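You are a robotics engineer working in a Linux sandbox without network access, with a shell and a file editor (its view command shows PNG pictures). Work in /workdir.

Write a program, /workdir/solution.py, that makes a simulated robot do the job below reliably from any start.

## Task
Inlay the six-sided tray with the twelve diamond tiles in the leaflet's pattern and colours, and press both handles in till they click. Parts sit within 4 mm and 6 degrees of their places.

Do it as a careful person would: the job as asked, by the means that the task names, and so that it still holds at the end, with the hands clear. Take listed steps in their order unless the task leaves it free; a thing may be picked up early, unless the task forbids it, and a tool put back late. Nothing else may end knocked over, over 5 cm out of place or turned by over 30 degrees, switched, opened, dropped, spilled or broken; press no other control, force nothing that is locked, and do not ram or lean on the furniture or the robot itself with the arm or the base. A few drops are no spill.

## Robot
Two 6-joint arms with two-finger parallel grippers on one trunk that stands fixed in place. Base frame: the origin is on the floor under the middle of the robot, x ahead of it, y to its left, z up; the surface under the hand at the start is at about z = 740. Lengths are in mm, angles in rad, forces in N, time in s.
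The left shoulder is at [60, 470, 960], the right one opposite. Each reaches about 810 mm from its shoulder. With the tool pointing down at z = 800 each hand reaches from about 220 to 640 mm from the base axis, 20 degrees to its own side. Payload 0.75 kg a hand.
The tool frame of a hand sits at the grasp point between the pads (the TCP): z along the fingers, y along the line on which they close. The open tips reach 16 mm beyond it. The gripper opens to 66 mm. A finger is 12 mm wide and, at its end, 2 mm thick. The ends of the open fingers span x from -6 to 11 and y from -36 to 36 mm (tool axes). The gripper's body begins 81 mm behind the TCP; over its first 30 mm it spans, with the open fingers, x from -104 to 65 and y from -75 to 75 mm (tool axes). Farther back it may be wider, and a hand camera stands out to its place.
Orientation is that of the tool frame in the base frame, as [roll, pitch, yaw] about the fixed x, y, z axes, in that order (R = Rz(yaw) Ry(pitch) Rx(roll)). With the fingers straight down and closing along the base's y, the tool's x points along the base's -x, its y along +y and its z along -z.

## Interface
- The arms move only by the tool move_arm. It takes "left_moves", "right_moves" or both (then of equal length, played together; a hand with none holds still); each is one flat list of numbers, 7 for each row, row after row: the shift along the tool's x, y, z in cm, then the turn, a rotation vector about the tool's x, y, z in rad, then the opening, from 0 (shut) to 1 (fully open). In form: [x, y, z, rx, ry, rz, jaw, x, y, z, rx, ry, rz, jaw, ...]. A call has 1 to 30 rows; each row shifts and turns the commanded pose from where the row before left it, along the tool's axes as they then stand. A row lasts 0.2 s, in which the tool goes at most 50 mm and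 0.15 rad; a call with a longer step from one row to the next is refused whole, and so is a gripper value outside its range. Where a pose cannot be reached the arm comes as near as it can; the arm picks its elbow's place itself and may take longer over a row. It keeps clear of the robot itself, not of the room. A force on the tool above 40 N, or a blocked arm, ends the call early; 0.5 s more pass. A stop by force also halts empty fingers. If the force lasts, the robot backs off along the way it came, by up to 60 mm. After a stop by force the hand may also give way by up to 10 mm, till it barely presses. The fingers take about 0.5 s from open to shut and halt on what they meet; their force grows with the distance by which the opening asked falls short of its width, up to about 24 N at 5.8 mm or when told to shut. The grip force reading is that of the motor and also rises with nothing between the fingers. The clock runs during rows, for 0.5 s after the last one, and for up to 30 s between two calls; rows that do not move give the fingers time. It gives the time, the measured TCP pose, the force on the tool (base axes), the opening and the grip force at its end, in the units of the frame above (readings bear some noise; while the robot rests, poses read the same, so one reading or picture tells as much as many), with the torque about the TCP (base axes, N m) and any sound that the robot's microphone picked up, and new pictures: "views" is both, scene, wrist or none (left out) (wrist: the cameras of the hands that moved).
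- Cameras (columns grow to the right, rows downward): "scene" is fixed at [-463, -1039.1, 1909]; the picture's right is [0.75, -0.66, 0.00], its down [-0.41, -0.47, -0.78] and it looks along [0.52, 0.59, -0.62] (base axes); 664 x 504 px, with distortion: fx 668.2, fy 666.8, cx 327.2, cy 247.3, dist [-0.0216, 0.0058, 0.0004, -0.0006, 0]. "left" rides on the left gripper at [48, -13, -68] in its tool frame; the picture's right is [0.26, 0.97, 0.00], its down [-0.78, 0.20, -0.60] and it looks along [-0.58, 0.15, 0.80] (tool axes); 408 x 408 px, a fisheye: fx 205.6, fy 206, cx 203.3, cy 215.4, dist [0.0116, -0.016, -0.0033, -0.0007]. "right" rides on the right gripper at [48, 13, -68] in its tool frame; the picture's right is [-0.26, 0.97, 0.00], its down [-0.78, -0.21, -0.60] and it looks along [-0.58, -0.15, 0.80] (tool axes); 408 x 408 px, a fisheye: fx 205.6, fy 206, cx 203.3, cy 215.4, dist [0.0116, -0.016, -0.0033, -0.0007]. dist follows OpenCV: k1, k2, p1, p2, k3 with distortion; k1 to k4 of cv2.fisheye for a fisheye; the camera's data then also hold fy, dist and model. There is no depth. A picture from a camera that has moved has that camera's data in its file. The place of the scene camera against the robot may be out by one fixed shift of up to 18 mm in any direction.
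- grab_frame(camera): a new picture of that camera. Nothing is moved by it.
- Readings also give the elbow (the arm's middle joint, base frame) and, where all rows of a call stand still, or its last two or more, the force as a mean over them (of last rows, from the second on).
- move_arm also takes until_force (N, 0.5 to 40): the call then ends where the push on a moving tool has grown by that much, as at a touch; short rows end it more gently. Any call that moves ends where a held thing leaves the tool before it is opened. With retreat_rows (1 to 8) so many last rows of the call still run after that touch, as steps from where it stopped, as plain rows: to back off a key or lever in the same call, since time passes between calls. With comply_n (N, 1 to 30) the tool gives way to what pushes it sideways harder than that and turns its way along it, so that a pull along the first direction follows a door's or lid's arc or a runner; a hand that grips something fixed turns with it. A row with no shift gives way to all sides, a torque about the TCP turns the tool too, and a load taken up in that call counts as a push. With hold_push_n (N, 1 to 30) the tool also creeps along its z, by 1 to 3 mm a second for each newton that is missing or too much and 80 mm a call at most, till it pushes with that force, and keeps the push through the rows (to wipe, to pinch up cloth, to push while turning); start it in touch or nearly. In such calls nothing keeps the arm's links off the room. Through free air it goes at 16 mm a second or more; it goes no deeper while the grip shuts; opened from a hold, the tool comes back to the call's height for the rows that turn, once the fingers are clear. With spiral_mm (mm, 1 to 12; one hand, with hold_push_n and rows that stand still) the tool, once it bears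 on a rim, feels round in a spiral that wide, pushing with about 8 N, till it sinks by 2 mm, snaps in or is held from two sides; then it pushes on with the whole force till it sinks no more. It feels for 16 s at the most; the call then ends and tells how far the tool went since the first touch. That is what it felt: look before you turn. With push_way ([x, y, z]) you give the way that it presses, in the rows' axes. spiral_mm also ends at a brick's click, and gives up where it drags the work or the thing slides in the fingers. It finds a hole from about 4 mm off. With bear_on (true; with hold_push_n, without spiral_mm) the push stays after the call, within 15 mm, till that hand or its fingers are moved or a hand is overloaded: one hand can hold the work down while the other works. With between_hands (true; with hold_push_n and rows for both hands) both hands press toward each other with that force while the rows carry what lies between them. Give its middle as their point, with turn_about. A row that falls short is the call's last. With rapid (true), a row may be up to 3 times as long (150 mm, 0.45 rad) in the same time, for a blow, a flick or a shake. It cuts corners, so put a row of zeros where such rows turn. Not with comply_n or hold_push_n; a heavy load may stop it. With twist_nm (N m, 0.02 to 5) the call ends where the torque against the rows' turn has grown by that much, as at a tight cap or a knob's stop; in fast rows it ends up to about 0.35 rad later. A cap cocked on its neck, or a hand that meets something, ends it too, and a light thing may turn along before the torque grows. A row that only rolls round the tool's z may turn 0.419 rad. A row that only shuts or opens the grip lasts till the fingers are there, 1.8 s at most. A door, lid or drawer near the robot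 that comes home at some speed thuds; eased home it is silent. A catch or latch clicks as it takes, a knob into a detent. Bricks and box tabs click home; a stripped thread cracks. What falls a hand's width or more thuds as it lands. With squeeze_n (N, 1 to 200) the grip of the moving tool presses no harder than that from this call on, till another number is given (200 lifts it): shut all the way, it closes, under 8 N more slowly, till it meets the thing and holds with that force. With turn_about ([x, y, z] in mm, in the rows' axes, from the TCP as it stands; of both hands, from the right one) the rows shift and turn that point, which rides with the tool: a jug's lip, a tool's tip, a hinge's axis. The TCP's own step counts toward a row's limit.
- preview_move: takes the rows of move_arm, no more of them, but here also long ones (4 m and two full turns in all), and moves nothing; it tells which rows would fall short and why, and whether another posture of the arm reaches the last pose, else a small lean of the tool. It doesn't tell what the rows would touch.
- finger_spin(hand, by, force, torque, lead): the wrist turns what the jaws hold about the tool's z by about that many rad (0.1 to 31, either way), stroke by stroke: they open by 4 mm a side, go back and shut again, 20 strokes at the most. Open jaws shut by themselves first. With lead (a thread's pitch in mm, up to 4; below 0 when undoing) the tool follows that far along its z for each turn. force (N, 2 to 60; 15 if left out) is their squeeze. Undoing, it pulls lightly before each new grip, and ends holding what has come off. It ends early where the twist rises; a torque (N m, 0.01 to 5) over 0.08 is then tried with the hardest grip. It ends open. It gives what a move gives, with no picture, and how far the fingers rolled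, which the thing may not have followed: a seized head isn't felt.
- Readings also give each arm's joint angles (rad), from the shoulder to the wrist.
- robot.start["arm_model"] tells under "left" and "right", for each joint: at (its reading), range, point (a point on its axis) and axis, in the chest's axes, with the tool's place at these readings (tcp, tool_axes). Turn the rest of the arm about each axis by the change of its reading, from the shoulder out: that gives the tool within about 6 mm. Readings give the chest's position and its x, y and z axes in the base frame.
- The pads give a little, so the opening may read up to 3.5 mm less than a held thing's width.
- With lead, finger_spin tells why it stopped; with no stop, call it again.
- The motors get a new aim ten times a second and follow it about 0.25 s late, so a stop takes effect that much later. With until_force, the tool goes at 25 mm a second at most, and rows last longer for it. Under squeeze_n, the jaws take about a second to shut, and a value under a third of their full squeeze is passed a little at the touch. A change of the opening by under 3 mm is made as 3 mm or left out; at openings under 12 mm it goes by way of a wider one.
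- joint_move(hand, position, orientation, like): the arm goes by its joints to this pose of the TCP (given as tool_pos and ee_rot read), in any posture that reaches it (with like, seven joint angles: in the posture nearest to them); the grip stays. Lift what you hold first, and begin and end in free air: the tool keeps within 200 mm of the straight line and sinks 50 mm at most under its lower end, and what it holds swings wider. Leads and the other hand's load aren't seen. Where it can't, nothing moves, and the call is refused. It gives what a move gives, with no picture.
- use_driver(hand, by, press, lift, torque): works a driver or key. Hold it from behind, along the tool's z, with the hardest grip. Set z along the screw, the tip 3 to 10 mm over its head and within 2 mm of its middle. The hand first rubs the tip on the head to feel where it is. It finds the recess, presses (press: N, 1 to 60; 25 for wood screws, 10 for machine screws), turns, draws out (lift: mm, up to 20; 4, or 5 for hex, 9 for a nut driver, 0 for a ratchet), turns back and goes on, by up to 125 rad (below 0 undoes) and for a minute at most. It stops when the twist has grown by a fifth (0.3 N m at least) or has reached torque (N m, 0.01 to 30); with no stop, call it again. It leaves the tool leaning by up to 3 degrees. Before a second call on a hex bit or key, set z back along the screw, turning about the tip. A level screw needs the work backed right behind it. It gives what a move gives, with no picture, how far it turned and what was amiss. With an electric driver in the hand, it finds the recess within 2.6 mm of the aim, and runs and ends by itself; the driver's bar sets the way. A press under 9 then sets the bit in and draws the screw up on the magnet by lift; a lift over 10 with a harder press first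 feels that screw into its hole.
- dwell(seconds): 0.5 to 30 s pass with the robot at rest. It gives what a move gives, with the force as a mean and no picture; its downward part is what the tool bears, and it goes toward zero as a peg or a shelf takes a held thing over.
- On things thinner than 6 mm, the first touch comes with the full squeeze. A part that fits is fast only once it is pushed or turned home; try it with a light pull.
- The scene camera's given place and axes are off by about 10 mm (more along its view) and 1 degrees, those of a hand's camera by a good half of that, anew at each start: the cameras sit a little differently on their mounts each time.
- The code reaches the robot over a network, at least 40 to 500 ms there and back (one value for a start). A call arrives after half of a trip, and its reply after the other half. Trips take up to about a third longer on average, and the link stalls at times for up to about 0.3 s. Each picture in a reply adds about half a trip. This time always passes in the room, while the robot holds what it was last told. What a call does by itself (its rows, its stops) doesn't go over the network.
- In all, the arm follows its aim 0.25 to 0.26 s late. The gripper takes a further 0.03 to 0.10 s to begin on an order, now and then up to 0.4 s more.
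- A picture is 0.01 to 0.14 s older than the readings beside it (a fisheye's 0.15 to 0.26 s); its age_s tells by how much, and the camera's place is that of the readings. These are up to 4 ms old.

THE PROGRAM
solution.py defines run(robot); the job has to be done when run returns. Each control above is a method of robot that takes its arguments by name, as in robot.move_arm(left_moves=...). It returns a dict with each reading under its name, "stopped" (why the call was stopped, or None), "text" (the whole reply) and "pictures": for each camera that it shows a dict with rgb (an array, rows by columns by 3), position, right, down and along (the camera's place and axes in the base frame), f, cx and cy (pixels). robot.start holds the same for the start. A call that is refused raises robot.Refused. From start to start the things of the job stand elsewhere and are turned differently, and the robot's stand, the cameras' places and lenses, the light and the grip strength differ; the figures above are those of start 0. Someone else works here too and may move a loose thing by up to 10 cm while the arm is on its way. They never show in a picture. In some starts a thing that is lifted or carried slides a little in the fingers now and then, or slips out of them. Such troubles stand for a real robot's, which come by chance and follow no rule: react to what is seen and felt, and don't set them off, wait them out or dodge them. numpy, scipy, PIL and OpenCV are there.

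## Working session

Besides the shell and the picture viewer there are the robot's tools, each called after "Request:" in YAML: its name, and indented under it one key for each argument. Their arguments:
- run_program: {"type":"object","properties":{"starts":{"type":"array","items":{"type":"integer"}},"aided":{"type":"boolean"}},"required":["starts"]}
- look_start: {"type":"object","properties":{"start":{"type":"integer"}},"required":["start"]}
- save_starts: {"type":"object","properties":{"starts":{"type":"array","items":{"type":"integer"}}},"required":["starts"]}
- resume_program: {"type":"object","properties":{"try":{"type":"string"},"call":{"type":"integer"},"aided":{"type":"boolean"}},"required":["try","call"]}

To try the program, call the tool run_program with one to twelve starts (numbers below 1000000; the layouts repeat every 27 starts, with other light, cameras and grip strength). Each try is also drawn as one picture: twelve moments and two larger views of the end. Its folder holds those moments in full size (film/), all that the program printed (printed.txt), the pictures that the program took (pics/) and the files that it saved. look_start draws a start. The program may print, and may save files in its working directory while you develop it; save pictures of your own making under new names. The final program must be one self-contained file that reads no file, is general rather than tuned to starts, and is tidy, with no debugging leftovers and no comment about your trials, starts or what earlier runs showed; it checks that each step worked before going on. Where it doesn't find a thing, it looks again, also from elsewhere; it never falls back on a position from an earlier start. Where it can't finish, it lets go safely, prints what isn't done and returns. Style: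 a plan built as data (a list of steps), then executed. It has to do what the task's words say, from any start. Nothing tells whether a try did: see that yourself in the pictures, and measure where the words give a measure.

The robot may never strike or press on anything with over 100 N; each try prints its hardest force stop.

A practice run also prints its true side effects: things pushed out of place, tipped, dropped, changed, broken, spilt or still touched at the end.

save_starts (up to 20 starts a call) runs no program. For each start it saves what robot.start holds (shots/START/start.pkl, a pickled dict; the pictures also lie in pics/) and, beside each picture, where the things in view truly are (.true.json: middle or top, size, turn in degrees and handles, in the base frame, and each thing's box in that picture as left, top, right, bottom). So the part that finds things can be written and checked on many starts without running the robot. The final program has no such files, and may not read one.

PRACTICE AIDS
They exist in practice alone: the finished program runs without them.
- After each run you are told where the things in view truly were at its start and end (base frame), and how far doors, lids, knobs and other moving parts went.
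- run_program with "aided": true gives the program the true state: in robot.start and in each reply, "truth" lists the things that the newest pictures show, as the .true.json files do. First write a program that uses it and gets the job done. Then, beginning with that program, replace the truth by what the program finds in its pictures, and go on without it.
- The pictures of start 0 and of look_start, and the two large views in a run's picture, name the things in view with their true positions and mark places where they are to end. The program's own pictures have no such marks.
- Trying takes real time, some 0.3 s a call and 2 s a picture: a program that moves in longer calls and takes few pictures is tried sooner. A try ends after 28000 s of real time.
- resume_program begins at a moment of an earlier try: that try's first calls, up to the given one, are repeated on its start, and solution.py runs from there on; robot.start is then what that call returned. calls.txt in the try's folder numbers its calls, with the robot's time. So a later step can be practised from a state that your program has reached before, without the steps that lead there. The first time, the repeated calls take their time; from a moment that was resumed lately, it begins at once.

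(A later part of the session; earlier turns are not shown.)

```bash
cd /workdir && cat src/c_shapes.py src/d_vision.py
```

```text
# ---------------------------------------------------------------- the things' shapes

BOARD_THICK, BOARD_HALF = 15.0, (175.0, 430.0)
TRAY_ON_BOARD = 20.0                        # the tray's middle lies this far beyond the board's
RIM_OUT, RIM_IN, RIM_TOP, FLOOR = 112.5, 98.0, 20.0, 12.0
LUG_HALF, LUG_OUT, LUG_TOP = 54.0, 136.5, 20.0
HOLE_X, HOLE_Y, HOLE_RADIUS = 36.0, 124.5, 3.3
TILE_LONG, TILE_SHORT, TILE_THICK = 47.8, 27.6, 12.0      # half diagonals
TILE_WIDTH = 2 * TILE_LONG * TILE_SHORT / math.hypot(TILE_LONG, TILE_SHORT)
TILE_CORNERS = np.array([[TILE_LONG, 0], [0, TILE_SHORT], [-TILE_LONG, 0], [0, -TILE_SHORT]])


def hexagon(apothem):
    a = np.arange(6) * 60 * DEG
    return np.c_[np.cos(a), np.sin(a)] * apothem / math.cos(30 * DEG)


def rectangle(x0, x1, y0, y1):
    (x0, x1), (y0, y1) = sorted((x0, x1)), sorted((y0, y1))
    return np.array([[x0, y0], [x1, y0], [x1, y1], [x0, y1]], float)


def at_height(outline, z):
    return np.c_[outline, np.full(len(outline), z)]


def side_normals(outline):
    """Outward normals of a counter-clockwise outline."""
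    d = unit(np.roll(outline, -1, 0) - outline)
    return np.c_[d[:, 1], -d[:, 0]]


def prism(outline, z0, z1):
    """A convex solid as planes (n, c): inside is where n.x + c < 0."""
    n = side_normals(outline)
    return np.vstack([np.c_[n, np.zeros(len(n)), -(n * outline).sum(1)], [0, 0, 1, -z1], [0, 0, -1, z0]])


def placed(solid, T):
    return solid @ inv(T)


def blocked(eye, points, solids):
    """Which points a solid hides from the eye."""
    hidden = np.zeros(len(points), bool)
    ray = points - eye
    end = 1 - 0.7 / np.linalg.norm(ray, axis=1)
    for solid in solids:
        start, rate = solid[:, :3] @ eye + solid[:, 3], ray @ solid[:, :3].T
        t = -start / np.where(np.abs(rate) < 1e-9, 1e-9, rate)
        enter = np.where(rate < 0, t, 0).max(1)
        hidden |= enter < np.minimum(np.where(rate >= 0, t, 1).min(1), end)
    return hidden


# A row of an edge table: point, direction, way out of its face, outward normal of the wall
# it belongs to, whether that wall has to show (1), be hidden (-1) or either (0), the sign of
# the step in brightness on the way out (0: any), and the number of the edge.
POINT, ALONG, OUT, WALL, FACING, STEP, EDGE = slice(0, 3), slice(3, 6), slice(6, 9), slice(9, 12), 12, 13, 14


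def edge(a, b, out, wall=(0, 0, 0), facing=0, step=0, spacing=3.0, trim=2.5):
    a, b = np.asarray(a, float), np.asarray(b, float)
    length = np.linalg.norm(b - a)
    t = np.linspace(trim, length - trim, max(2, int(length / spacing)))
    rest = np.r_[unit(b - a), out, wall, facing, step, 0]
    return np.c_[a + t[:, None] * unit(b - a), np.tile(rest, (len(t), 1))]


def edge_table(edges):
    for number, rows in enumerate(edges):
        rows[:, EDGE] = number
    return np.vstack(edges)


def outline_sides(outline, z):
    corners = at_height(outline, z)
    return zip(corners, np.roll(corners, -1, 0), at_height(side_normals(outline), 0))


def moved_edges(edges, T):
    out = edges.copy()
    out[:, POINT] = apply(T, edges[:, POINT])
    for part in (ALONG, OUT, WALL):
        out[:, part] = edges[:, part] @ T[:3, :3].T
    return out


def tray_edges():
    edges = []
    drop = (RIM_TOP - FLOOR) * UP
    outer = [side for side in outline_sides(hexagon(RIM_OUT), RIM_TOP) if abs(side[2][1]) < 0.9]
    for s in (1, -1):
        lug = rectangle(-LUG_HALF, LUG_HALF, s * RIM_OUT, s * LUG_OUT)
        outer += [side for side in outline_sides(lug, LUG_TOP) if side[2][1] * s > -0.5]
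        for x in (-HOLE_X, HOLE_X):
            a = np.arange(8) * 45 * DEG
            ring = np.c_[np.cos(a), np.sin(a), 0 * a]
            edges.append(np.c_[[x, s * HOLE_Y, LUG_TOP] + HOLE_RADIUS * ring, np.cross(UP, ring), ring,
                               np.tile([0, 0, 0, 0, 1, 0], (8, 1))])
    for a, b, n in outer:
        edges += [edge(a, b, n, n, -1, 1), edge(a, b, n, n, 1, -1)]
    for a, b, n in outline_sides(hexagon(RIM_IN), RIM_TOP):
        edges += [edge(a, b, -n, -n, 1, -1), edge(a - drop, b - drop, -n, -n, 1, 1)]
    return edge_table(edges)


def tray_solids():
    outer, inner = hexagon(RIM_OUT), hexagon(RIM_IN)
    walls = [np.array([inner[k - 1], outer[k - 1], outer[k], inner[k]]) for k in range(6)]
    return [prism(wall, 0, RIM_TOP) for wall in walls]


TRAY_EDGES, TRAY_SOLIDS = tray_edges(), tray_solids()
TILE_EDGES = edge_table([edge(a, b, n, n, trim=4) for a, b, n in outline_sides(TILE_CORNERS, 0)])
TILE_SOLID = prism(TILE_CORNERS, -TILE_THICK, 0)          # a tile's frame lies in its top face

# The hand, in tool axes. The frame's x is put through the middle of the fingertips.
TIP, TIP_HALF, JAW_OPEN = 16.0, 5.2, 66.0
FINGER_END = np.array([[5.2, 0, 16], [-5.2, 0, 16], [-5.2, 1.5, 16], [11.5, 23, -24], [-19.5, 23, -24],
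                       [11.5, 3.5, -24], [-19.5, 4, -24]])
FINGER_ROOT = np.array([[11.5, 23, -22], [-19.5, 23, -24], [11.5, 3.5, -24], [-19.5, 4, -24], [17, 32, -27],
                        [-20, 36, -30], [19, 36, -45], [20, 12, -45], [-38, 9, -75], [-38, 45, -75],
                        [22, 9, -75], [22, 42, -70]])


def finger_edges(width):
    """The outline of both fingertips as the hand's camera sees it."""
    edges = []
    for s in (1, -1):
        near, far = np.array([TIP_HALF, s * (width / 2 + 0.1), TIP]), np.array([-TIP_HALF, s * width / 2, TIP - 0.3])
        edges += [edge(near, far, UP, step=1, spacing=0.8, trim=2),
                  edge(far, far + [-14.24, 4 * s, -40], [0, -s, 0], step=1, spacing=2),
                  edge(near, near + [3.3, 12.47 * s, -22], [1, s / 2, 0], step=1, spacing=1.5)]
    return edge_table(edges)


def both_fingers(points, width):
    return [(points + [0, width / 2, 0]) * [1, s, 1] for s in (1, -1)]


# ---------------------------------------------------------------- pictures and edge fitting


class View:
    """A picture with its lens and the best known pose of its camera."""

    def __init__(self, picture):
        self.rgb = np.asarray(picture["rgb"], np.float32)
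        self.focal = np.array([picture["f"], picture.get("fy", picture["f"])])
        self.centre = np.array([picture["cx"], picture["cy"]])
        self.dist = np.asarray(picture["dist"], float)
        self.fisheye = picture["model"] == "fisheye"
        u, _, vt = np.linalg.svd(np.array([picture["right"], picture["down"], picture["along"]]).T)
        self.read = pose(picture["position"], u @ vt)
        self.T = self.read.copy()
        rows, cols = np.indices(self.rgb.shape[:2])
        radius = np.hypot(cols - self.centre[0], rows - self.centre[1])
        self.usable = (radius < (214 if self.fisheye else 1e4)).astype(np.float32)

    def project(self, points, T=None):
        T = self.T if T is None else T
        c, k = (np.asarray(points, float) - T[:3, 3]) @ T[:3, :3], self.dist
        if self.fisheye:
            r = np.hypot(c[..., 0], c[..., 1]) + 1e-9
            t = np.arctan2(r, c[..., 2])
            s = np.minimum(t, 1.3) ** 2
            xy = c[..., :2] * (t * (1 + s * (k[0] + s * (k[1] + s * (k[2] + s * k[3])))) / r)[..., None]
        else:
            xy = c[..., :2] / np.maximum(c[..., 2:], 1.0)
            s = np.minimum((xy ** 2).sum(-1, keepdims=True), 2.0)
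            xy = xy * (1 + s * (k[0] + s * k[1]))
        return xy * self.focal + self.centre

    def sample(self, uv, image=None):
        uv = np.asarray(uv, np.float32)
        grid = uv.reshape(len(uv), -1, 2)
        values = cv2.remap(self.rgb if image is None else image, grid, None, cv2.INTER_LINEAR)
        return values.reshape(uv.shape[:-1] + values.shape[2:])

    def cover(self, points, T=None):
        """Leaves out the part of the picture that the hull of these points takes up."""
        a, b = np.triu_indices(len(points), 1)
        mask = np.zeros(self.usable.shape, np.uint8)
        uv = self.project(np.vstack([points, (points[a] + points[b]) / 2]), T)
        cv2.fillConvexPoly(mask, cv2.convexHull(np.round(uv).astype(np.int32)), 1)
        self.usable[cv2.dilate(mask, np.ones((3, 3), np.uint8)) > 0] = 0

    def sees(self, uv):
        return self.sample(uv, self.usable) > 0.99


def shown_edges(view, edges, solids=()):
    """The rows of an edge table (base frame) that the view should show."""
    eye = view.T[:3, 3]
    to_eye = unit(eye - edges[:, POINT])
    facing = (to_eye * edges[:, WALL]).sum(1)
    keep = np.where(edges[:, FACING] > 0, facing > 0.3, (facing < -0.02) | (edges[:, FACING] == 0))
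    keep &= view.sees(view.project(edges[:, POINT]))
    edges = edges[keep]
    return edges[~blocked(eye, edges[:, POINT] + 0.3 * UP, solids)] if len(edges) else edges


def find_steps(view, edges, reach, inside=None):
    """Looks across each edge sample, up to reach pixels, for the step that it should make.

    inside is the colour of the edges' face (one, or one for each sample; NaN where unknown).
    Gives the places found, the edges' normals in the picture, and a weight for each.
    """
    p = edges[:, POINT]
    uv = view.project(p)
    along = unit(view.project(p + 0.1 * edges[:, ALONG]) - uv)
    normal = np.c_[along[:, 1], -along[:, 0]]
    normal *= np.sign(((view.project(p + 0.1 * edges[:, OUT]) - uv) * normal).sum(1))[:, None]
    s = np.arange(-round(2 * reach) - 6, round(2 * reach) + 7) / 2
    line = uv[:, None] + s[None, :, None] * normal[:, None]
    profile = sum(view.sample(line + k * along[:, None]) for k in (-1, 0, 1)) / 3
    slope = (profile[:, 4:] + 2 * profile[:, 3:-1] - 2 * profile[:, 1:-3] - profile[:, :-4])[:, 3:-3] / 4
    s, clear = s[5:-5], view.sees(line)
    clear = clear[:, 1:-9] & clear[:, 9:-1]
    strength = np.linalg.norm(slope, axis=2)
    step = edges[:, STEP, None]
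    strength = np.where(step != 0, np.maximum(step * slope.sum(2) / math.sqrt(3), 0), strength)
    score = np.sqrt(strength / (profile[:, 5:-5].mean(2) + 40)) * np.exp(-0.7 * (s / reach) ** 2) * clear
    if inside is not None:
        gap = np.log(profile[:, 1:-9] + 12) - np.log(np.reshape(inside, (-1, 1, 3)) + 12)
        light = gap.mean(2)
        unlike = (light / 0.35) ** 2 + ((gap - light[..., None]) ** 2).sum(2) / 0.14 ** 2
        score = score * np.exp(-0.5 * np.nan_to_num(unlike))
    peak = (strength[:, 1:-1] >= strength[:, :-2]) & (strength[:, 1:-1] > strength[:, 2:])
    score = score[:, 1:-1] * peak
    rows, best = np.arange(len(p)), score.argmax(1)
    a, b, c = (strength[rows, best + k] for k in range(3))
    where = s[best + 1] + 0.25 * np.clip((a - c) / np.minimum(a - 2 * b + c, -1e-6), -1, 1)
    weight = np.clip((score[rows, best] - 0.08) / 0.2, 0, 1) * (b > 3)
    return uv + where[:, None] * normal, normal, weight


def sensitivity(view, points, normal, pivot):
    """Pixels along each normal for a nudge of the points about the pivot."""
    uv = view.project(points)
    g = np.stack([((view.project(points + 0.05 * e) - uv) * normal).sum(1) / 0.05 for e in np.eye(3)], 1)
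    return uv, np.c_[g, np.cross(points - pivot, g)]


def spread(shift, turn):
    """Information matrix of a pose known to shift (mm) and turn (degrees), each one number or three."""
    return np.diag(1 / np.r_[np.ones(3) * shift, np.ones(3) * turn * DEG] ** 2)


class Fit:
    """A fitted pose: T, its information, and how many edge samples were sought and met."""

    def __init__(self, T, info, sought, met, sides):
        self.T, self.info, self.sought, self.met, self.sides = T, info, sought, met, sides
        self.share = met / max(sought, 1)


def fit_edges(views, edges, T, info, reaches, solids=(), colours=None, start=None):
    """Moves a body from its expected pose T (information info) till its edges lie on those seen.

    colours(view, rows, pose) gives the colour of the faces that those edge rows bound.
    """
    expected, T = T, T if start is None else start
    total, sought, met, sides = info, 0, 0, np.zeros(int(edges[:, EDGE].max()) + 1)
    for reach in reaches:
        found = []
        for view in views:
            rows = shown_edges(view, moved_edges(edges, T), solids(T) if callable(solids) else solids)
            if len(rows):
                uv, normal, weight = find_steps(view, rows, reach, colours and colours(view, rows, T))
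                found.append((view, apply(inv(T), rows[:, POINT]), uv, normal, weight, rows[:, EDGE].astype(int)))
        for scale in np.maximum(np.array([0.6, 0.35, 0.2, 0.15]) * reach, 0.45):
            total, pull = info.copy(), info @ offset(expected, T)
            sought, met, sides = 0, 0, np.zeros_like(sides)
            for view, local, uv, normal, weight, number in found:
                now, J = sensitivity(view, apply(T, local), normal, T[:3, 3])
                miss = ((uv - now) * normal).sum(1)
                w = weight / (1 + (miss / scale) ** 2) ** 2 / (1.0 + 0.25 * scale ** 2)
                total += J.T @ (J * w[:, None])
                pull += J.T @ (w * miss)
                good = (weight > 0.2) & (np.abs(miss) < 0.9)
                sought, met = sought + len(w), met + int(good.sum())
                sides += np.bincount(number[good], minlength=len(sides))
            T = nudged(T, np.linalg.solve(total, pull))
    return Fit(T, total, sought, met, sides)
```

```bash
cd /workdir && cat lib.py dbg.py vw.py zoom.py mont.py tr.py an4.py an5.py; cat solution.py
```

```text
import numpy as np, pickle, os
from scipy.spatial.transform import Rotation as Rot
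def rv(v): return Rot.from_rotvec(v).as_matrix()
def logR(R): return Rot.from_matrix(R).as_rotvec()
def rpy(a): return Rot.from_euler('xyz',a).as_matrix()
def Rz(a): return rv([0,0,a])
def Ry(a): return rv([0,a,0])
DOWN=np.diag([-1.,1,-1])
def tool(head,tilt,roll=0):
    return Rz(np.radians(head))@Ry(-np.radians(tilt))@DOWN@Rz(np.radians(roll))
class Rec:
    def __init__(s,robot):
        s.r=robot; s.log=[('start',{},robot.start)]; s.last=robot.start
        s.cmd={h:s.pose(h) for h in('left','right')}; s.jaw={'left':1.,'right':1.}
    def pose(s,h): return np.array(s.last[h+'_tool_pos'],float),rpy(s.last[h+'_ee_rot'])
    def call(s,name,**k):
        o=getattr(s.r,name)(**k); s.log.append((name,k,o))
        if 'left_tool_pos' in o: s.last=o
        return o
    def rows(s,h,p,R,jaw=None,step=40,rstep=0.12,frm=None,n=None):
        p0,R0=frm or s.cmd[h]; jaw=s.jaw[h] if jaw is None else jaw
        w=logR(R0.T@R); n=n or max(1,int(np.ceil(max(np.linalg.norm(p-p0)/step,np.linalg.norm(w)/rstep))))
        out=[]; Rc=R0
        for i in range(n):
            out+=list(Rc.T@(p-p0)/n/10)+list(w/n)+[jaw]; Rc=Rc@rv(w/n)
        return [float(x) for x in out]
    def go(s,h,p,R,jaw=None,step=40,frm=None,n=None,hold=0,**k):
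        p=np.array(p,float); rows=s.rows(h,p,R,jaw,step,frm=frm,n=n)
        if jaw is not None: s.jaw[h]=jaw
        rows+=[0,0,0,0,0,0,s.jaw[h]]*hold
        o=s.call('move_arm',**{h+'_moves':rows},**k); s.cmd[h]=(p,R)
        q,Q=s.pose(h); print(h,'t',o['clock'],'err',np.round(q-p,1),np.round(np.degrees(logR(Q@R.T)),1),'F',o[h+'_wrist_force'],'w',o[h+'_width'],o['stopped'])
        return o
    def save(s,n='log.pkl'): pickle.dump(s.log,open(n,'wb'))
def proj(pic,P,C=None,R=None):
    if C is None: C=pic['position']; R=camR(pic)
    q=(np.asarray(P,float)-C)@R; d=pic['dist']
    if pic['model']=='fisheye':
        r=np.hypot(q[...,0],q[...,1])+1e-9; t=np.arctan2(r,q[...,2]); t2=t*t
        s=t*(1+t2*(d[0]+t2*(d[1]+t2*(d[2]+t2*d[3]))))/r; x,y=q[...,0]*s,q[...,1]*s
    else:
        x,y=q[...,0]/q[...,2],q[...,1]/q[...,2]; r2=x*x+y*y; s=1+r2*(d[0]+r2*(d[1]+r2*d[4]))
        x,y=x*s+2*d[2]*x*y+d[3]*(r2+2*x*x),y*s+d[2]*(r2+2*y*y)+2*d[3]*x*y
    return np.stack([pic['f']*x+pic['cx'],pic['fy']*y+pic['cy']],-1)
def camR(pic):
    u,_,vt=np.linalg.svd(np.array([pic['right'],pic['down'],pic['along']]).T); return u@vt
def rays(pic,uv):
    import cv2
    uv=np.asarray(uv,float); x=(uv[...,0]-pic['cx'])/pic['f']; y=(uv[...,1]-pic['cy'])/pic['fy']; d=pic['dist']
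    r=np.hypot(x,y)+1e-12; t=r.copy()
    for i in range(12): t2=t*t; t=r/(1+t2*(d[0]+t2*(d[1]+t2*(d[2]+t2*d[3]))))
    return np.stack([x/r*np.sin(t),y/r*np.sin(t),np.cos(t)],-1)
def loadlog(run): return pickle.load(open(f'/workdir/runs/{run}/log.pkl','rb'))
class Kin:
    def __init__(s,am,chest=(0,0,960)):
        k=[0,1,3,4,5,6]; s.k=k
        s.ax=np.array(am['axis'])[k]; s.ax/=np.linalg.norm(s.ax,axis=1)[:,None]
        s.pt=np.array(am['point'])[k]+chest; s.q0=np.array(am['at'])[k]; s.rng=np.array(am['range'])[k]
        s.tcp=np.array(am['tcp'])+chest; u,_,vt=np.linalg.svd(np.array(am['tool_axes']).T); s.R0=u@vt
    def fk(s,q,jac=False):
        R=np.eye(3); t=np.zeros(3); A=[];P=[]
        for a,pt,d in zip(s.ax,s.pt,q-s.q0):
            A.append(R@a); P.append(R@pt+t)
            r=rv(a*d); t=t+R@(pt-r@pt); R=R@r
        p=R@s.tcp+t
        if jac: A=np.array(A); return p,R@s.R0,np.vstack([np.cross(A,p-np.array(P)).T,A.T])
        return p,R@s.R0
    def ik(s,p,R,q):
        q=np.array(q,float)
        for i in range(40):
            a,B,J=s.fk(q,True); e=np.r_[p-a,200*logR(R@B.T)]; J[3:]*=200
            if np.abs(e).max()<1e-3: break
            d=np.linalg.solve(J.T@J+1*np.eye(6),J.T@e); q+=d/max(1,np.abs(d).max()/.3)
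        return q
def Q(o,h): return np.array(o[h+'_joint angles'])[[0,1,3,4,5,6]]
from core import *
import pickle
np.set_printoptions(precision=2,suppress=True,linewidth=200)
def draw(view,edgesets=(),sc=2,gamma=0.7,found=None,text=None):
    im=(255*(np.clip(view.rgb[:,:,::-1],0,255)/255)**gamma).astype(np.uint8); im=cv2.resize(im,None,fx=sc,fy=sc,interpolation=cv2.INTER_CUBIC)
    if view.fisheye:
        m=cv2.resize(view.usable,None,fx=sc,fy=sc)<.5; im[m]=im[m]*0.6+np.array([60,0,40])
    cols=[(0,0,255),(255,0,255),(0,255,0),(255,255,0),(0,255,255)]
    for i,e in enumerate(edgesets):
        if len(e)==0: continue
        for u in view.project(e[:,:3]):
            if np.abs(u).max()<2000: cv2.circle(im,tuple(np.round(((u+.5)*sc-.5)*16).astype(int)),12,cols[i%5],-1,cv2.LINE_AA,4)
    if text: cv2.putText(im,text,(3,16),0,0.55,(0,255,255),1)
    return im
def mosaic(ims,n,f='/workdir/v/m.png'):
    ims=list(ims)
    h=max(i.shape[0] for i in ims); w=max(i.shape[1] for i in ims)
    ims=[cv2.copyMakeBorder(i,0,h-i.shape[0],0,w-i.shape[1],0) for i in ims]
    while len(ims)%n: ims.append(np.zeros_like(ims[0]))
    cv2.imwrite(f,np.vstack([np.hstack(ims[i:i+n]) for i in range(0,len(ims),n)]))
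import sys,cv2,numpy as np
# usage: vw.py cols scale files...
n=int(sys.argv[1]); sc=float(sys.argv[2]); ims=[]
for f in sys.argv[3:]:
    im=cv2.resize(cv2.imread(f),None,fx=sc,fy=sc,interpolation=cv2.INTER_CUBIC if sc>1 else cv2.INTER_AREA)
    cv2.putText(im,f.split('/')[-1][:-4],(3,16),0,0.55,(0,255,255),1); ims.append(im)
h=max(i.shape[0] for i in ims); w=max(i.shape[1] for i in ims)
ims=[cv2.copyMakeBorder(i,0,h-i.shape[0],0,w-i.shape[1],0) for i in ims]
while len(ims)%n: ims.append(np.zeros_like(ims[0]))
cv2.imwrite('/workdir/v/m.png',np.vstack([np.hstack(ims[i:i+n]) for i in range(0,len(ims),n)]))
import sys,cv2,numpy as np
# usage: zoom.py scale gamma file x0 y0 x1 y1 [file ...]
sc=int(sys.argv[1]); g=float(sys.argv[2]); a=sys.argv[3:]; ims=[]
for i in range(0,len(a),5):
    x0,y0,x1,y1=map(int,a[i+1:i+5]); im=cv2.imread(a[i])[y0:y1,x0:x1]
    im=(255*(im/255.)**g).astype(np.uint8)
    im=cv2.resize(im,None,fx=sc,fy=sc,interpolation=cv2.INTER_CUBIC)
    for x in range((x0+19)//20*20,x1,20):
        X=int((x-x0+.5)*sc); cv2.line(im,(X,0),(X,8),(0,255,255)); cv2.putText(im,str(x),(X-10,20),0,.4,(0,255,255))
    for y in range((y0+19)//20*20,y1,20):
        Y=int((y-y0+.5)*sc); cv2.line(im,(0,Y),(8,Y),(0,255,255)); cv2.putText(im,str(y),(10,Y+4),0,.4,(0,255,255))
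    ims.append(im)
h=max(i.shape[0] for i in ims)
cv2.imwrite('/workdir/v/m.png',np.hstack([cv2.copyMakeBorder(i,0,h-i.shape[0],0,4,0) for i in ims]))
import sys,pickle,numpy as np,cv2
def load(s): return pickle.load(open(f'shots/{s}/start.pkl','rb'))
if __name__=='__main__':
    cam=sys.argv[1]; ss=[int(a) for a in sys.argv[3:]]
    ims=[]
    for s in ss:
        im=load(s)['pictures'][cam]['rgb'][:,:,::-1].copy()
        cv2.putText(im,str(s),(5,25),0,0.9,(0,255,255),2); ims.append(im)
    n=int(sys.argv[2])
    h=max(i.shape[0] for i in ims); w=max(i.shape[1] for i in ims)
    ims=[cv2.copyMakeBorder(i,0,h-i.shape[0],0,w-i.shape[1],0) for i in ims]
    while len(ims)%n: ims.append(np.zeros_like(ims[0]))
    cv2.imwrite('v/m.png',np.vstack([np.hstack(ims[i:i+n]) for i in range(0,len(ims),n)]))
import json,glob,pickle
def truth(s):
    best=[]
    for c in ['scene','left','right']:
        t=json.load(open(f'shots/{s}/pics/000_{c}.true.json'))['things']
        for x in t:
            if not any(y['name']==x['name'] and y['centre']==x['centre'] for y in best): best.append(x)
    return best
if __name__=='__main__':
  for s in range(30):
    T=truth(s)
    print('start',s,len(T),end=' ')
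    for x in T:
        if 'tile' not in x['name']: print(x['name'].split()[-1],[int(v) for v in x['centre']],int(x['yaw']),x['tilt'],[int(v) for v in x['foot_top_z']],end=' | ')
    print()
    print('    ',' '.join(f"{x['name'][0]}({x['centre'][0]:.0f},{x['centre'][1]:.0f},{x['centre'][2]:.0f};{x['yaw']:.0f}{'/T%d'%x['tilt'] if x['tilt'] else ''})" for x in T if 'tile' in x['name']))
from dbg import *
M=pickle.load(open('v/mount.pkl','rb')); F=pickle.load(open('v/fing.pkl','rb'))
TR={'007_start20':(495,25),'007_start6':(495,-25),'007_start13':(495,75)}
def mk(d,mount):
    v=View(d[5])
    for part in both_fingers(FINGER_END,d[6])+both_fingers(FINGER_ROOT,d[6]): v.cover(part,mount)
    v.usable[345:]=0
    return v
if __name__=='__main__':
  out=[];ims=[];i=0
  for run in TR:
    D=pickle.load(open(f'runs/{run}/data.pkl','rb')); tray=flat_pose(*TR[run],755,0)
    for h in HANDS:
        mount=inv(nudged(np.eye(4),F[i][1]))@M[h]; i+=1
        for k,d in enumerate([d for d in D if d[0]==h and d[5]]):
            v=mk(d,mount); q=(d[3]+d[4])/2; v.T=forward(h,q)@mount
            if d[1]=='jaw':
                if i in(1,6) and k in (0,1,3): ims.append(draw(v,[],1.5))
                continue
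            f=max((fit_edges([v],TRAY_EDGES,tray,spread(10,4),[20,12,6,3,2,2],lambda T:[placed(s,T) for s in TRAY_SOLIDS],start=shifted(tray,[a,b,0])) for a,b in [(0,0),(10,0),(-10,0),(0,10),(0,-10)]),key=lambda f:f.met)
            v.T=tray@inv(f.T)@v.T
            Tt=v.T@inv(mount); e=offset(Tt,forward(h,q))
            out.append(dict(run=run,h=h,tag=d[1],q=q,qc=d[2],T=v.T,mount=mount,info=f.info,tray=tray,pic=d[5],w=d[6],share=f.share,met=f.met))
            if i==1 or f.share<.6: print(h,d[1],(q/DEG).round(0),e[:3].round(1),(e[3:]/DEG).round(1),f.met,round(f.share,2))
            if k in (7,12) and i<4: ims.append(draw(v,[shown_edges(v,moved_edges(TRAY_EDGES,tray),[placed(s,tray) for s in TRAY_SOLIDS])],1.5))
  pickle.dump(out,open('v/cams.pkl','wb')); mosaic([a[:520] for a in ims],3)
from dbg import *
from an4 import mk
from an1 import loads
import sys
C=pickle.load(open('v/cams.pkl','rb'))
def basis(h,q,which):
    T=forward(h,q); J=jacobian(h,q); R=T[:3,:3]; cols=[];sig=[];nm=[]
    def add(B,s,n):
        for k in range(B.shape[1]): cols.append(B[:,k]); sig.append(s); nm.append(n+str(k))
    Z=np.zeros((3,3))
    if 'j' in which: add(J,.03,'j')
    if 'o' in which: add(np.vstack([Z,J[3:,3:]]),.05,'o')
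    if 't' in which: add(np.vstack([R,Z]),3,'tp'); add(np.vstack([Z,R]),.01,'tr')
    if 'b' in which: add(np.vstack([np.eye(3),Z]),3,'bp')
    if 'r' in which: add(np.vstack([Z,np.eye(3)]),.04,'br')
    if 'f' in which: add((J*(loads(h,q)-[0,8,3.7,0,0,0]))[:,1:5],.02,'f')
    if 's' in which: add(J*(q-[SIDE[h]*-.7,.7,1.2,0,1.1,0]),.02,'s')
    return np.array(cols).T,np.array(sig),nm
def solve(cs,which,verbose=False):
    rows=[]
    for c in cs:
        T=c['T']@inv(c['mount']); T0=forward(c['h'],c['q']); e=offset(T,T0); B,sig,nm=basis(c['h'],c['q'],which)
        S=np.linalg.inv(c['info']); d=T[:3,3]-c['tray'][:3,3]; A=np.eye(6); A[:3,3:]=np.cross(np.eye(3),d).T
        S=A@S@A.T+np.diag(np.r_[[.5]*3,[.1*DEG]*3]**2); rows.append((e,B,np.linalg.inv(S)))
    w=np.ones(len(rows))
    for it in range(15):
        H=np.diag(1/sig**2)+sum(k*B.T@W@B for k,(e,B,W) in zip(w,rows)); x=np.linalg.solve(H,sum(k*B.T@W@e for k,(e,B,W) in zip(w,rows)))
        chi=np.array([(e-B@x)@W@(e-B@x) for e,B,W in rows]); w=1/(1+chi/15)
    r=np.array([e-B@x for e,B,W in rows])
    if verbose: print('    ',' '.join(f'{n}={v if s>1 else v/DEG:.1f}' for n,v,s in zip(nm,x,sig)))
    return x,np.median(chi),1.48*np.median(np.abs(r),0)*[1,1,1,57,57,57],r
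if __name__=='__main__':
  for run in ['007_start20','007_start6','007_start13']:
    for h in HANDS:
        cs=[c for c in C if c['run']==run and c['h']==h]
        print(run,h,' '.join(f'{w}:{solve(cs,w)[1]:.1f}' for w in ['jt','jtb','jtf','jtbf','tbr','jtbr','jtbo','jtbrf','jtbs','jtbrofs']))
        print('    ',solve(cs,'jtbrf',True)[2])
import sys,os
sys.path.insert(0,'/workdir')
def run(robot):
    from lib import Rec,np,Q
    import core as c, pickle
    r=Rec(robot); rng=np.random.default_rng(1); DEG=c.DEG
    tray=[t for t in robot.start['truth'] if 'tray' in t['name']][0]['centre']
    SG={'left':np.array([-1,1,1,-1,1,-1]),'right':np.ones(6)}
    data=[]
    for h in c.HANDS:
        s=c.SIDE[h]
        T=c.pose([380,330*s,950],c.tool_axes(-20*s*DEG,0))
        o=r.call('joint_move',hand=h,position=list(T[:3,3]),orientation=list(c.Rotation.from_matrix(T[:3,:3]).as_euler('xyz')))
        r.cmd[h]=(T[:3,3],T[:3,:3]); print(o['text'][:300])
    for h in c.HANDS:
        s=c.SIDE[h]; n=0
        def go(T,tag,**k):
            o=r.go(h,T[:3,3],T[:3,:3],hold=2,**k); data.append((h,tag,c.inverse(h,T),Q(o,h)*SG[h],c.inverse(h,c.pose(*r.pose(h))),o['pictures'].get(h),o[h+'_width']))
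        for j in [1,.75,.5,.25,0]:
            go(c.pose([tray[0]-60,tray[1]+s*260,830],c.tool_axes(-10*s*DEG,-10*DEG)),'jaw',jaw=j,views='wrist')
        r.jaw[h]=1.
        while n<20:
            p=np.array(tray)+[rng.uniform(-110,70),s*rng.uniform(-70,140),rng.uniform(55,170)]
            T=c.pose(p,c.tool_axes(s*rng.uniform(-130,70)*DEG,rng.uniform(-12,32)*DEG)@c.rot([rng.uniform(-.2,.2),0,0]))
            q=c.inverse(h,T)
            if c.joint_room(q)<0.08: continue
            if np.linalg.norm(c.rotvec(T[:3,:3]@r.cmd[h][1].T))>2.6: continue
            n+=1
            go(T,'far',views='wrist')
            d=0.04*rng.choice([-1,1],6); d[2]=-d[1]
            go(c.forward(h,q+d),'a'); go(T,'b',views='wrist' if n%4==0 else 'none')
            go(c.forward(h,q-d),'a'); go(T,'b',views='wrist' if n%4==0 else 'none')
        go(c.pose([380,330*s,950],c.tool_axes(-20*s*DEG,0)),'park')
    pickle.dump(data,open('data.pkl','wb')); r.save()
```

View /workdir/start0/pics/000_scene.png

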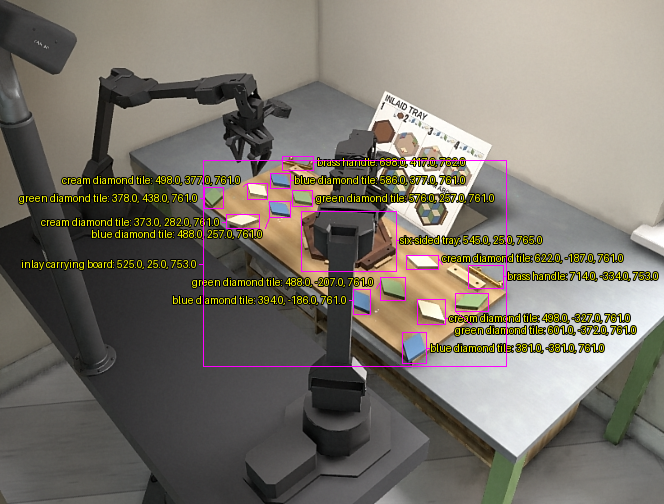

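```bash
cd /workdir && ls runs runs/004_start9/pics && python3 tr.py | cut -c1-420 | head -56
```

```text
runs:
002_start1
004_start9
005_start1
006_start7
007_start13
007_start20
007_start6

runs/004_start9/pics:
000_left.json
000_left.png
000_right.json
000_right.png
000_scene.json
000_scene.png
001_left.json
001_left.png
033_left.json
033_left.png
034_left.json
034_left.png
035_left.json
035_left.png
037_left.json
037_left.png
038_left.json
038_left.png
039_left.json
039_left.png
041_left.json
041_left.png
042_left.json
042_left.png
044_left.json
044_left.png
044_scene.json
044_scene.png
046_scene.json
046_scene.png
start 0 16 handle [698, 417, 762] -156 91 [754, 769] | handle [714, -334, 753] 0 60 [736, 771] | tray [545, 25, 765] -90 0 [755, 775] | board [525, 25, 753] -90 0 [740, 767] | 
     c(373,282,761;-39) c(622,-187,761;108) c(498,377,761;-88) c(498,-327,761;-93) g(488,-207,761;-95) g(576,257,761;-88) g(601,-372,761;160) g(378,438,761;-128) b(586,377,761;-88) b(394,-186,761;77) b(488,257,761;-86) b(381,-381,761;27)
start 1 16 handle [741, 282, 762] 125 91 [754, 769] | handle [708, -195, 762] -155 91 [754, 769] | board [575, 25, 753] -90 0 [740, 767] | tray [595, 25, 765] -90 0 [755, 775] | 
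     c(411,244,761;55) c(626,-207,761;-95) c(548,377,761;-88) c(548,-327,761;-93) g(538,-207,761;-95) g(626,257,761;-88) g(636,-327,761;-93) g(460,377,761;-86) b(636,377,761;-88) b(418,-55,761;86) b(538,257,761;-86) b(441,-339,761;-10)
start 2 16 handle [687, 334, 747] 177 91 [739, 754] | handle [604, -241, 762] -17 91 [754, 769] | tray [495, -25, 765] -90 0 [755, 775] | board [475, -25, 753] -90 0 [740, 767] | 
     c(333,234,761;-159) c(526,-257,761;-95) c(448,327,761;-88) c(448,-377,761;-93) g(438,-257,761;-95) g(595,200,761;78) g(539,-459,760;-95/T19) g(334,379,761;-37) b(536,327,761;-88) b(328,-225,761;-90) b(438,207,761;-86) b(342,-428,761;13)
start 3 16 handle [710, 405, 781] 0 0 [758, 803] | handle [756, -218, 758] 2 79 [747, 769] | board [575, 75, 753] -90 0 [740, 767] | tray [595, 75, 765] -90 0 [755, 775] | 
     c(418,305,761;123) c(626,-157,761;-95) c(548,427,761;-88) c(544,-300,761;80) g(551,-131,761;90) g(626,307,761;-88) g(622,-307,761;90) g(460,427,761;-86) b(636,427,761;-88) b(435,-144,761;83) b(538,307,761;-86) b(460,-277,761;-95)
start 4 16 handle [676, 395, 770] 48 86 [751, 788] | handle [695, -459, 747] -87 91 [739, 754] | board [575, 25, 753] -90 0 [740, 767] | tray [595, 25, 765] -90 0 [755, 775] | 
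     c(450,257,761;-86) c(632,-190,761;88) c(548,377,761;-88) c(548,-327,761;-93) g(538,-207,761;-95) g(626,257,761;-88) g(636,-327,761;-93) g(453,416,761;-98) b(636,377,761;-88) b(450,-207,761;-93) b(540,245,761;85) b(448,-417,756;-19/T26)
start 5 16 handle [731, 289, 747] -179 91 [739, 754] | handle [692, -285, 762] -139 91 [754, 769] | tray [545, -25, 765] -90 0 [755, 775] | board [525, -25, 753] -90 0 [740, 767] | 
     c(378,234,761;169) c(583,-227,761;80) c(498,327,761;-88) c(498,-377,761;-93) g(488,-257,761;-95) g(576,207,761;-88) g(604,-435,761;153) g(362,378,761;-109) b(586,327,761;-88) b(400,-257,761;-93) b(488,207,761;-86) b(394,-392,761;-46)
start 6 16 handle [711, 374, 747] -12 91 [739, 754] | handle [619, -269, 762] -78 91 [754, 769] | tray [495, -25, 765] -90 0 [755, 775] | board [475, -25, 753] -90 0 [740, 767] | 
     c(323,179,761;96) c(415,-364,761;3) c(455,353,761;-104) c(456,-461,760;-94/T18) g(438,-257,761;-95) g(526,207,761;-88) g(578,-460,759;124/T21) g(327,302,761;152) b(536,327,761;-88) b(328,-243,761;-140) b(438,207,761;-86) b(348,-464,758;-117/T18)
start 7 16 handle [594, 388, 762] 151 91 [754, 769] | handle [616, -241, 754] -7 63 [735, 772] | tray [445, 125, 765] -90 0 [755, 775] | board [425, 125, 753] -90 0 [740, 767] | 
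     c(300,357,761;-86) c(502,-91,761;16) c(398,477,761;-88) c(488,-310,759;161/T36) g(388,-107,761;-95) g(497,335,761;-54) g(479,-201,761;90) g(273,485,761;-106) b(530,565,757;3/T26) b(300,-107,761;-93) b(388,357,761;-86) b(315,-309,760;162/T39)
start 8 16 handle [680, 292, 762] 176 91 [754, 769] | handle [757, -264, 756] 3 128 [737, 776] | board [575, 75, 753] -90 0 [740, 767] | tray [595, 75, 765] -90 0 [755, 775] | 
     c(422,341,761;74) c(661,-122,761;162) c(548,427,761;-88) c(540,-275,761;83) g(538,-157,761;-95) g(626,307,761;-88) g(648,-246,761;-147) g(443,473,761;-52) b(656,498,761;87) b(434,-156,761;164) b(538,307,761;-86) b(430,-283,761;-121)
start 9 16 handle [621, 323, 762] -87 91 [754, 769] | handle [631, -300, 762] -40 91 [754, 769] | tray [495, 75, 765] -90 0 [755, 775] | board [475, 75, 753] -90 0 [740, 767] | 
     c(309,265,761;-69) c(540,-144,761;153) c(448,427,761;-88) c(448,-277,761;-93) g(438,-157,761;-95) g(526,307,761;-88) g(536,-277,761;-93) g(324,468,761;33) b(550,470,761;-25) b(350,-157,761;-93) b(438,307,761;-86) b(355,-326,761;-112)
start 10 16 handle [654, 350, 755] -58 91 [739, 772] | handle [610, -355, 781] 0 0 [758, 803] | tray [495, -25, 765] -90 0 [755, 775] | board [475, -25, 753] -90 0 [740, 767] | 
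     c(316,170,761;-81) c(526,-257,761;-95) c(448,327,761;-88) c(457,-419,761;-83) g(438,-257,761;-95) g(601,199,761;177) g(536,-377,761;-93) g(342,295,761;12) b(542,347,761;-85) b(340,-215,761;16) b(312,46,761;-80) b(326,-400,761;-155)
start 11 16 handle [680, 374, 747] -177 91 [739, 754] | handle [661, -283, 753] 0 60 [736, 771] | tray [495, 75, 765] -90 0 [755, 775] | board [475, 75, 753] -90 0 [740, 767] | 
     c(350,307,761;-86) c(547,-132,761;101) c(450,453,761;81) c(448,-277,761;-93) g(438,-157,761;-95) g(541,278,761;-102) g(527,-291,761;100) g(360,427,761;-86) b(559,462,761;-102) b(314,-156,761;-52) b(438,307,761;-86) b(332,-322,761;-70)
start 12 16 handle [656, 398, 756] 0 126 [737, 775] | handle [637, -209, 778] 3 0 [755, 800] | tray [495, 75, 765] -90 0 [755, 775] | board [475, 75, 753] -90 0 [740, 767] | 
     c(326,369,761;-71) c(526,-157,761;-95) c(455,469,761;-100) c(452,-342,761;88) g(438,-157,761;-95) g(526,307,761;-88) g(536,-277,761;-93) g(343,495,761;-155) b(549,423,761;116) b(309,-149,761;59) b(438,307,761;-86) b(363,-340,761;-76)
start 13 16 handle [659, 374, 757] 0 72 [743, 770] | handle [713, -263, 747] 7 91 [739, 754] | tray [495, 75, 765] -90 0 [755, 775] | board [475, 75, 753] -90 0 [740, 767] | 
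     c(350,307,761;-86) c(558,-193,761;-105) c(448,427,761;-88) c(448,-277,761;-93) g(438,-157,761;-95) g(541,336,761;-85) g(543,-357,761;97/T19) g(328,483,761;-114) b(560,489,761;89) b(350,-157,761;-93) b(438,307,761;-86) b(360,-277,761;-95)
start 14 16 handle [679, 383, 747] 176 91 [739, 754] | handle [658, -317, 758] 7 133 [737, 778] | tray [495, -25, 765] -90 0 [755, 775] | board [475, -25, 753] -90 0 [740, 767] | 
     c(307,197,761;-57) c(526,-257,761;-95) c(448,327,761;-88) c(448,-377,761;-93) g(438,-257,761;-95) g(526,207,761;-88) g(536,-377,761;-93) g(341,325,761;174) b(536,327,761;-88) b(350,-257,761;-93) b(438,207,761;-86) b(349,-464,758;38/T24)
start 15 16 handle [667, 372, 754] -3 64 [735, 772] | handle [645, -212, 758] -68 85 [735, 780] | tray [495, 75, 765] -90 0 [755, 775] | board [475, 75, 753] -90 0 [740, 767] | 
     c(350,307,761;-86) c(460,-371,755;-177/T22) c(441,465,761;-96) c(306,-180,761;118) g(438,-157,761;-95) g(526,290,761;109) g(580,-342,761;-27) g(330,421,761;84) b(534,500,761;-62) b(557,-172,761;-87) b(438,307,761;-86) b(330,-321,761;48)
start 16 16 handle [677, 372, 747] 179 91 [739, 754] | handle [436, -367, 753] -91 60 [736, 771] | tray [495, 75, 765] -90 0 [755, 775] | board [475, 75, 753] -90 0 [740, 767] | 
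     c(350,307,761;-86) c(561,-110,761;-173) c(448,427,761;-88) c(448,-277,761;-93) g(438,-157,761;-95) g(312,185,761;79) g(536,-277,761;-93) g(309,431,761;56) b(646,494,761;-138) b(350,-157,761;-93) b(447,305,761;169) b(360,-277,761;-95)
start 17 16 handle [691, 207, 747] 171 91 [739, 754] | handle [660, -370, 756] 8 128 [737, 776] | tray [495, -75, 765] -90 0 [755, 775] | board [475, -75, 753] -90 0 [740, 767] | 
     c(310,94,761;-79) c(526,-307,761;-95) c(448,277,761;-88) c(448,-427,761;-93) g(438,-307,761;-95) g(526,157,761;-88) g(536,-427,761;-93) g(318,219,761;-102) b(536,277,761;-88) b(326,-296,761;45) b(428,144,761;114) b(355,-491,761;77)
start 18 16 handle [657, 305, 756] 1 126 [737, 775] | handle [634, -404, 761] 69 89 [753, 770] | tray [495, -25, 765] -90 0 [755, 775] | board [475, -25, 753] -90 0 [740, 767] | 
     c(333,200,761;85) c(564,-235,761;-34) c(448,327,761;-88) c(448,-377,761;-93) g(438,-257,761;-95) g(536,161,761;175) g(536,-377,761;-93) g(315,392,761;88) b(536,327,761;-88) b(350,-257,761;-93) b(438,207,761;-86) b(360,-377,761;-95)
start 19 16 handle [692, 329, 747] 180 91 [739, 754] | handle [524, -461, 756] -90 126 [737, 775] | tray [495, -25, 765] -90 0 [755, 775] | board [475, -25, 753] -90 0 [740, 767] | 
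     c(334,207,761;169) c(526,-257,761;-95) c(448,327,761;-88) c(448,-377,761;-93) g(438,-257,761;-95) g(526,207,761;-88) g(536,-377,761;-93) g(353,404,761;107) b(547,372,761;125) b(350,-257,761;-93) b(438,207,761;-86) b(339,-400,761;-58)
start 20 16 handle [715, 317, 747] -10 91 [739, 754] | handle [610, -305, 781] 0 0 [758, 803] | tray [495, 25, 765] -90 0 [755, 775] | board [475, 25, 753] -90 0 [740, 767] | 
     c(350,257,761;-86) c(560,-173,761;-90) c(448,377,761;-88) c(448,-327,761;-93) g(438,-207,761;-95) g(522,421,761;94) g(576,-400,761;3) g(339,380,761;7) b(633,446,761;18) b(350,-207,761;-93) b(438,257,761;-86) b(333,-364,761;-100)
start 21 16 handle [660, 355, 781] 0 0 [758, 803] | handle [692, -391, 762] 94 91 [754, 769] | tray [545, 25, 765] -90 0 [755, 775] | board [525, 25, 753] -90 0 [740, 767] | 
     c(400,257,761;-86) c(620,-186,761;-125) c(488,428,761;-96) c(498,-327,761;-93) g(488,-207,761;-95) g(595,219,761;-168) g(586,-327,761;-93) g(385,422,761;-6) b(586,377,761;-88) b(370,-219,761;146) b(488,257,761;-86) b(368,-390,761;-125)
start 22 16 handle [661, 380, 755] 6 123 [737, 774] | handle [609, -135, 762] -167 91 [754, 769] | tray [495, 75, 765] -90 0 [755, 775] | board [475, 75, 753] -90 0 [740, 767] | 
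     c(350,307,761;-86) c(526,-157,761;-95) c(454,493,761;83) c(448,-277,761;-93) g(438,-157,761;-95) g(526,307,761;-88) g(522,-307,761;92) g(355,520,756;133/T18) b(600,508,760;-64/T21) b(350,-157,761;-93) b(438,307,761;-86) b(343,-286,761;93)
start 23 16 handle [649, 227, 757] 63 77 [735, 780] | handle [623, -420, 762] -59 91 [754, 769] | tray [495, -25, 765] -90 0 [755, 775] | board [475, -25, 753] -90 0 [740, 767] | 
     c(350,207,761;-86) c(526,-257,761;-95) c(506,355,761;140) c(662,-309,757;137/T19) g(438,-257,761;-95) g(526,207,761;-88) g(536,-377,761;-93) g(360,327,761;-86) b(634,401,761;104) b(325,-254,761;122) b(438,207,761;-86) b(446,-412,761;-78)
start 24 16 handle [710, 305, 781] 0 0 [758, 803] | handle [727, -416, 762] -64 91 [754, 769] | tray [595, -25, 765] -90 0 [755, 775] | board [575, -25, 753] -90 0 [740, 767] | 
     c(409,155,761;-99) c(626,-257,761;-95) c(548,327,761;-88) c(548,-377,761;-93) g(538,-257,761;-95) g(626,207,761;-88) g(636,-377,761;-93) g(455,410,760;-102/T18) b(636,327,761;-88) b(428,-234,761;-114) b(538,207,761;-86) b(439,-418,761;-41)
start 25 16 handle [687, 343, 753] 52 60 [736, 771] | handle [692, -510, 753] -31 60 [736, 771] | board [525, -75, 753] -90 0 [740, 767] | tray [545, -75, 765] -90 0 [755, 775] | 
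     c(368,178,761;-39) c(643,-281,761;-28) c(366,2,761;98) c(475,-489,761;10) g(483,-364,761;-90) g(500,313,761;-67) g(595,-493,761;-108) g(374,346,761;74) b(586,142,761;102) b(358,-281,761;-71) b(479,140,761;-107) b(366,-434,761;66)
start 26 16 handle [664, 335, 754] 6 63 [735, 773] | handle [646, -407, 758] 56 85 [735, 781] | tray [495, -25, 765] -90 0 [755, 775] | board [475, -25, 753] -90 0 [740, 767] | 
     c(350,207,761;-86) c(526,-257,761;-95) c(448,327,761;-88) c(448,-377,761;-93) g(438,-257,761;-95) g(526,207,761;-88) g(548,-389,761;71) g(360,327,761;-86) b(536,327,761;-88) b(329,-298,761;-68) b(436,188,761;109) b(338,-421,761;162)
start 27 16 handle [698, 417, 762] -156 91 [754, 769] | handle [714, -334, 753] 0 60 [736, 771] | tray [545, 25, 765] -90 0 [755, 775] | board [525, 25, 753] -90 0 [740, 767] | 
     c(373,282,761;-39) c(622,-187,761;108) c(498,377,761;-88) c(498,-327,761;-93) g(488,-207,761;-95) g(576,257,761;-88) g(601,-372,761;160) g(378,438,761;-128) b(586,377,761;-88) b(394,-186,761;77) b(488,257,761;-86) b(381,-381,761;27)
```

```bash
cd /workdir && python3 vw.py 3 1.3 runs/004_start9/pics/{033,035,037,039,041,042}_left.png
```

```text
(no output)
```

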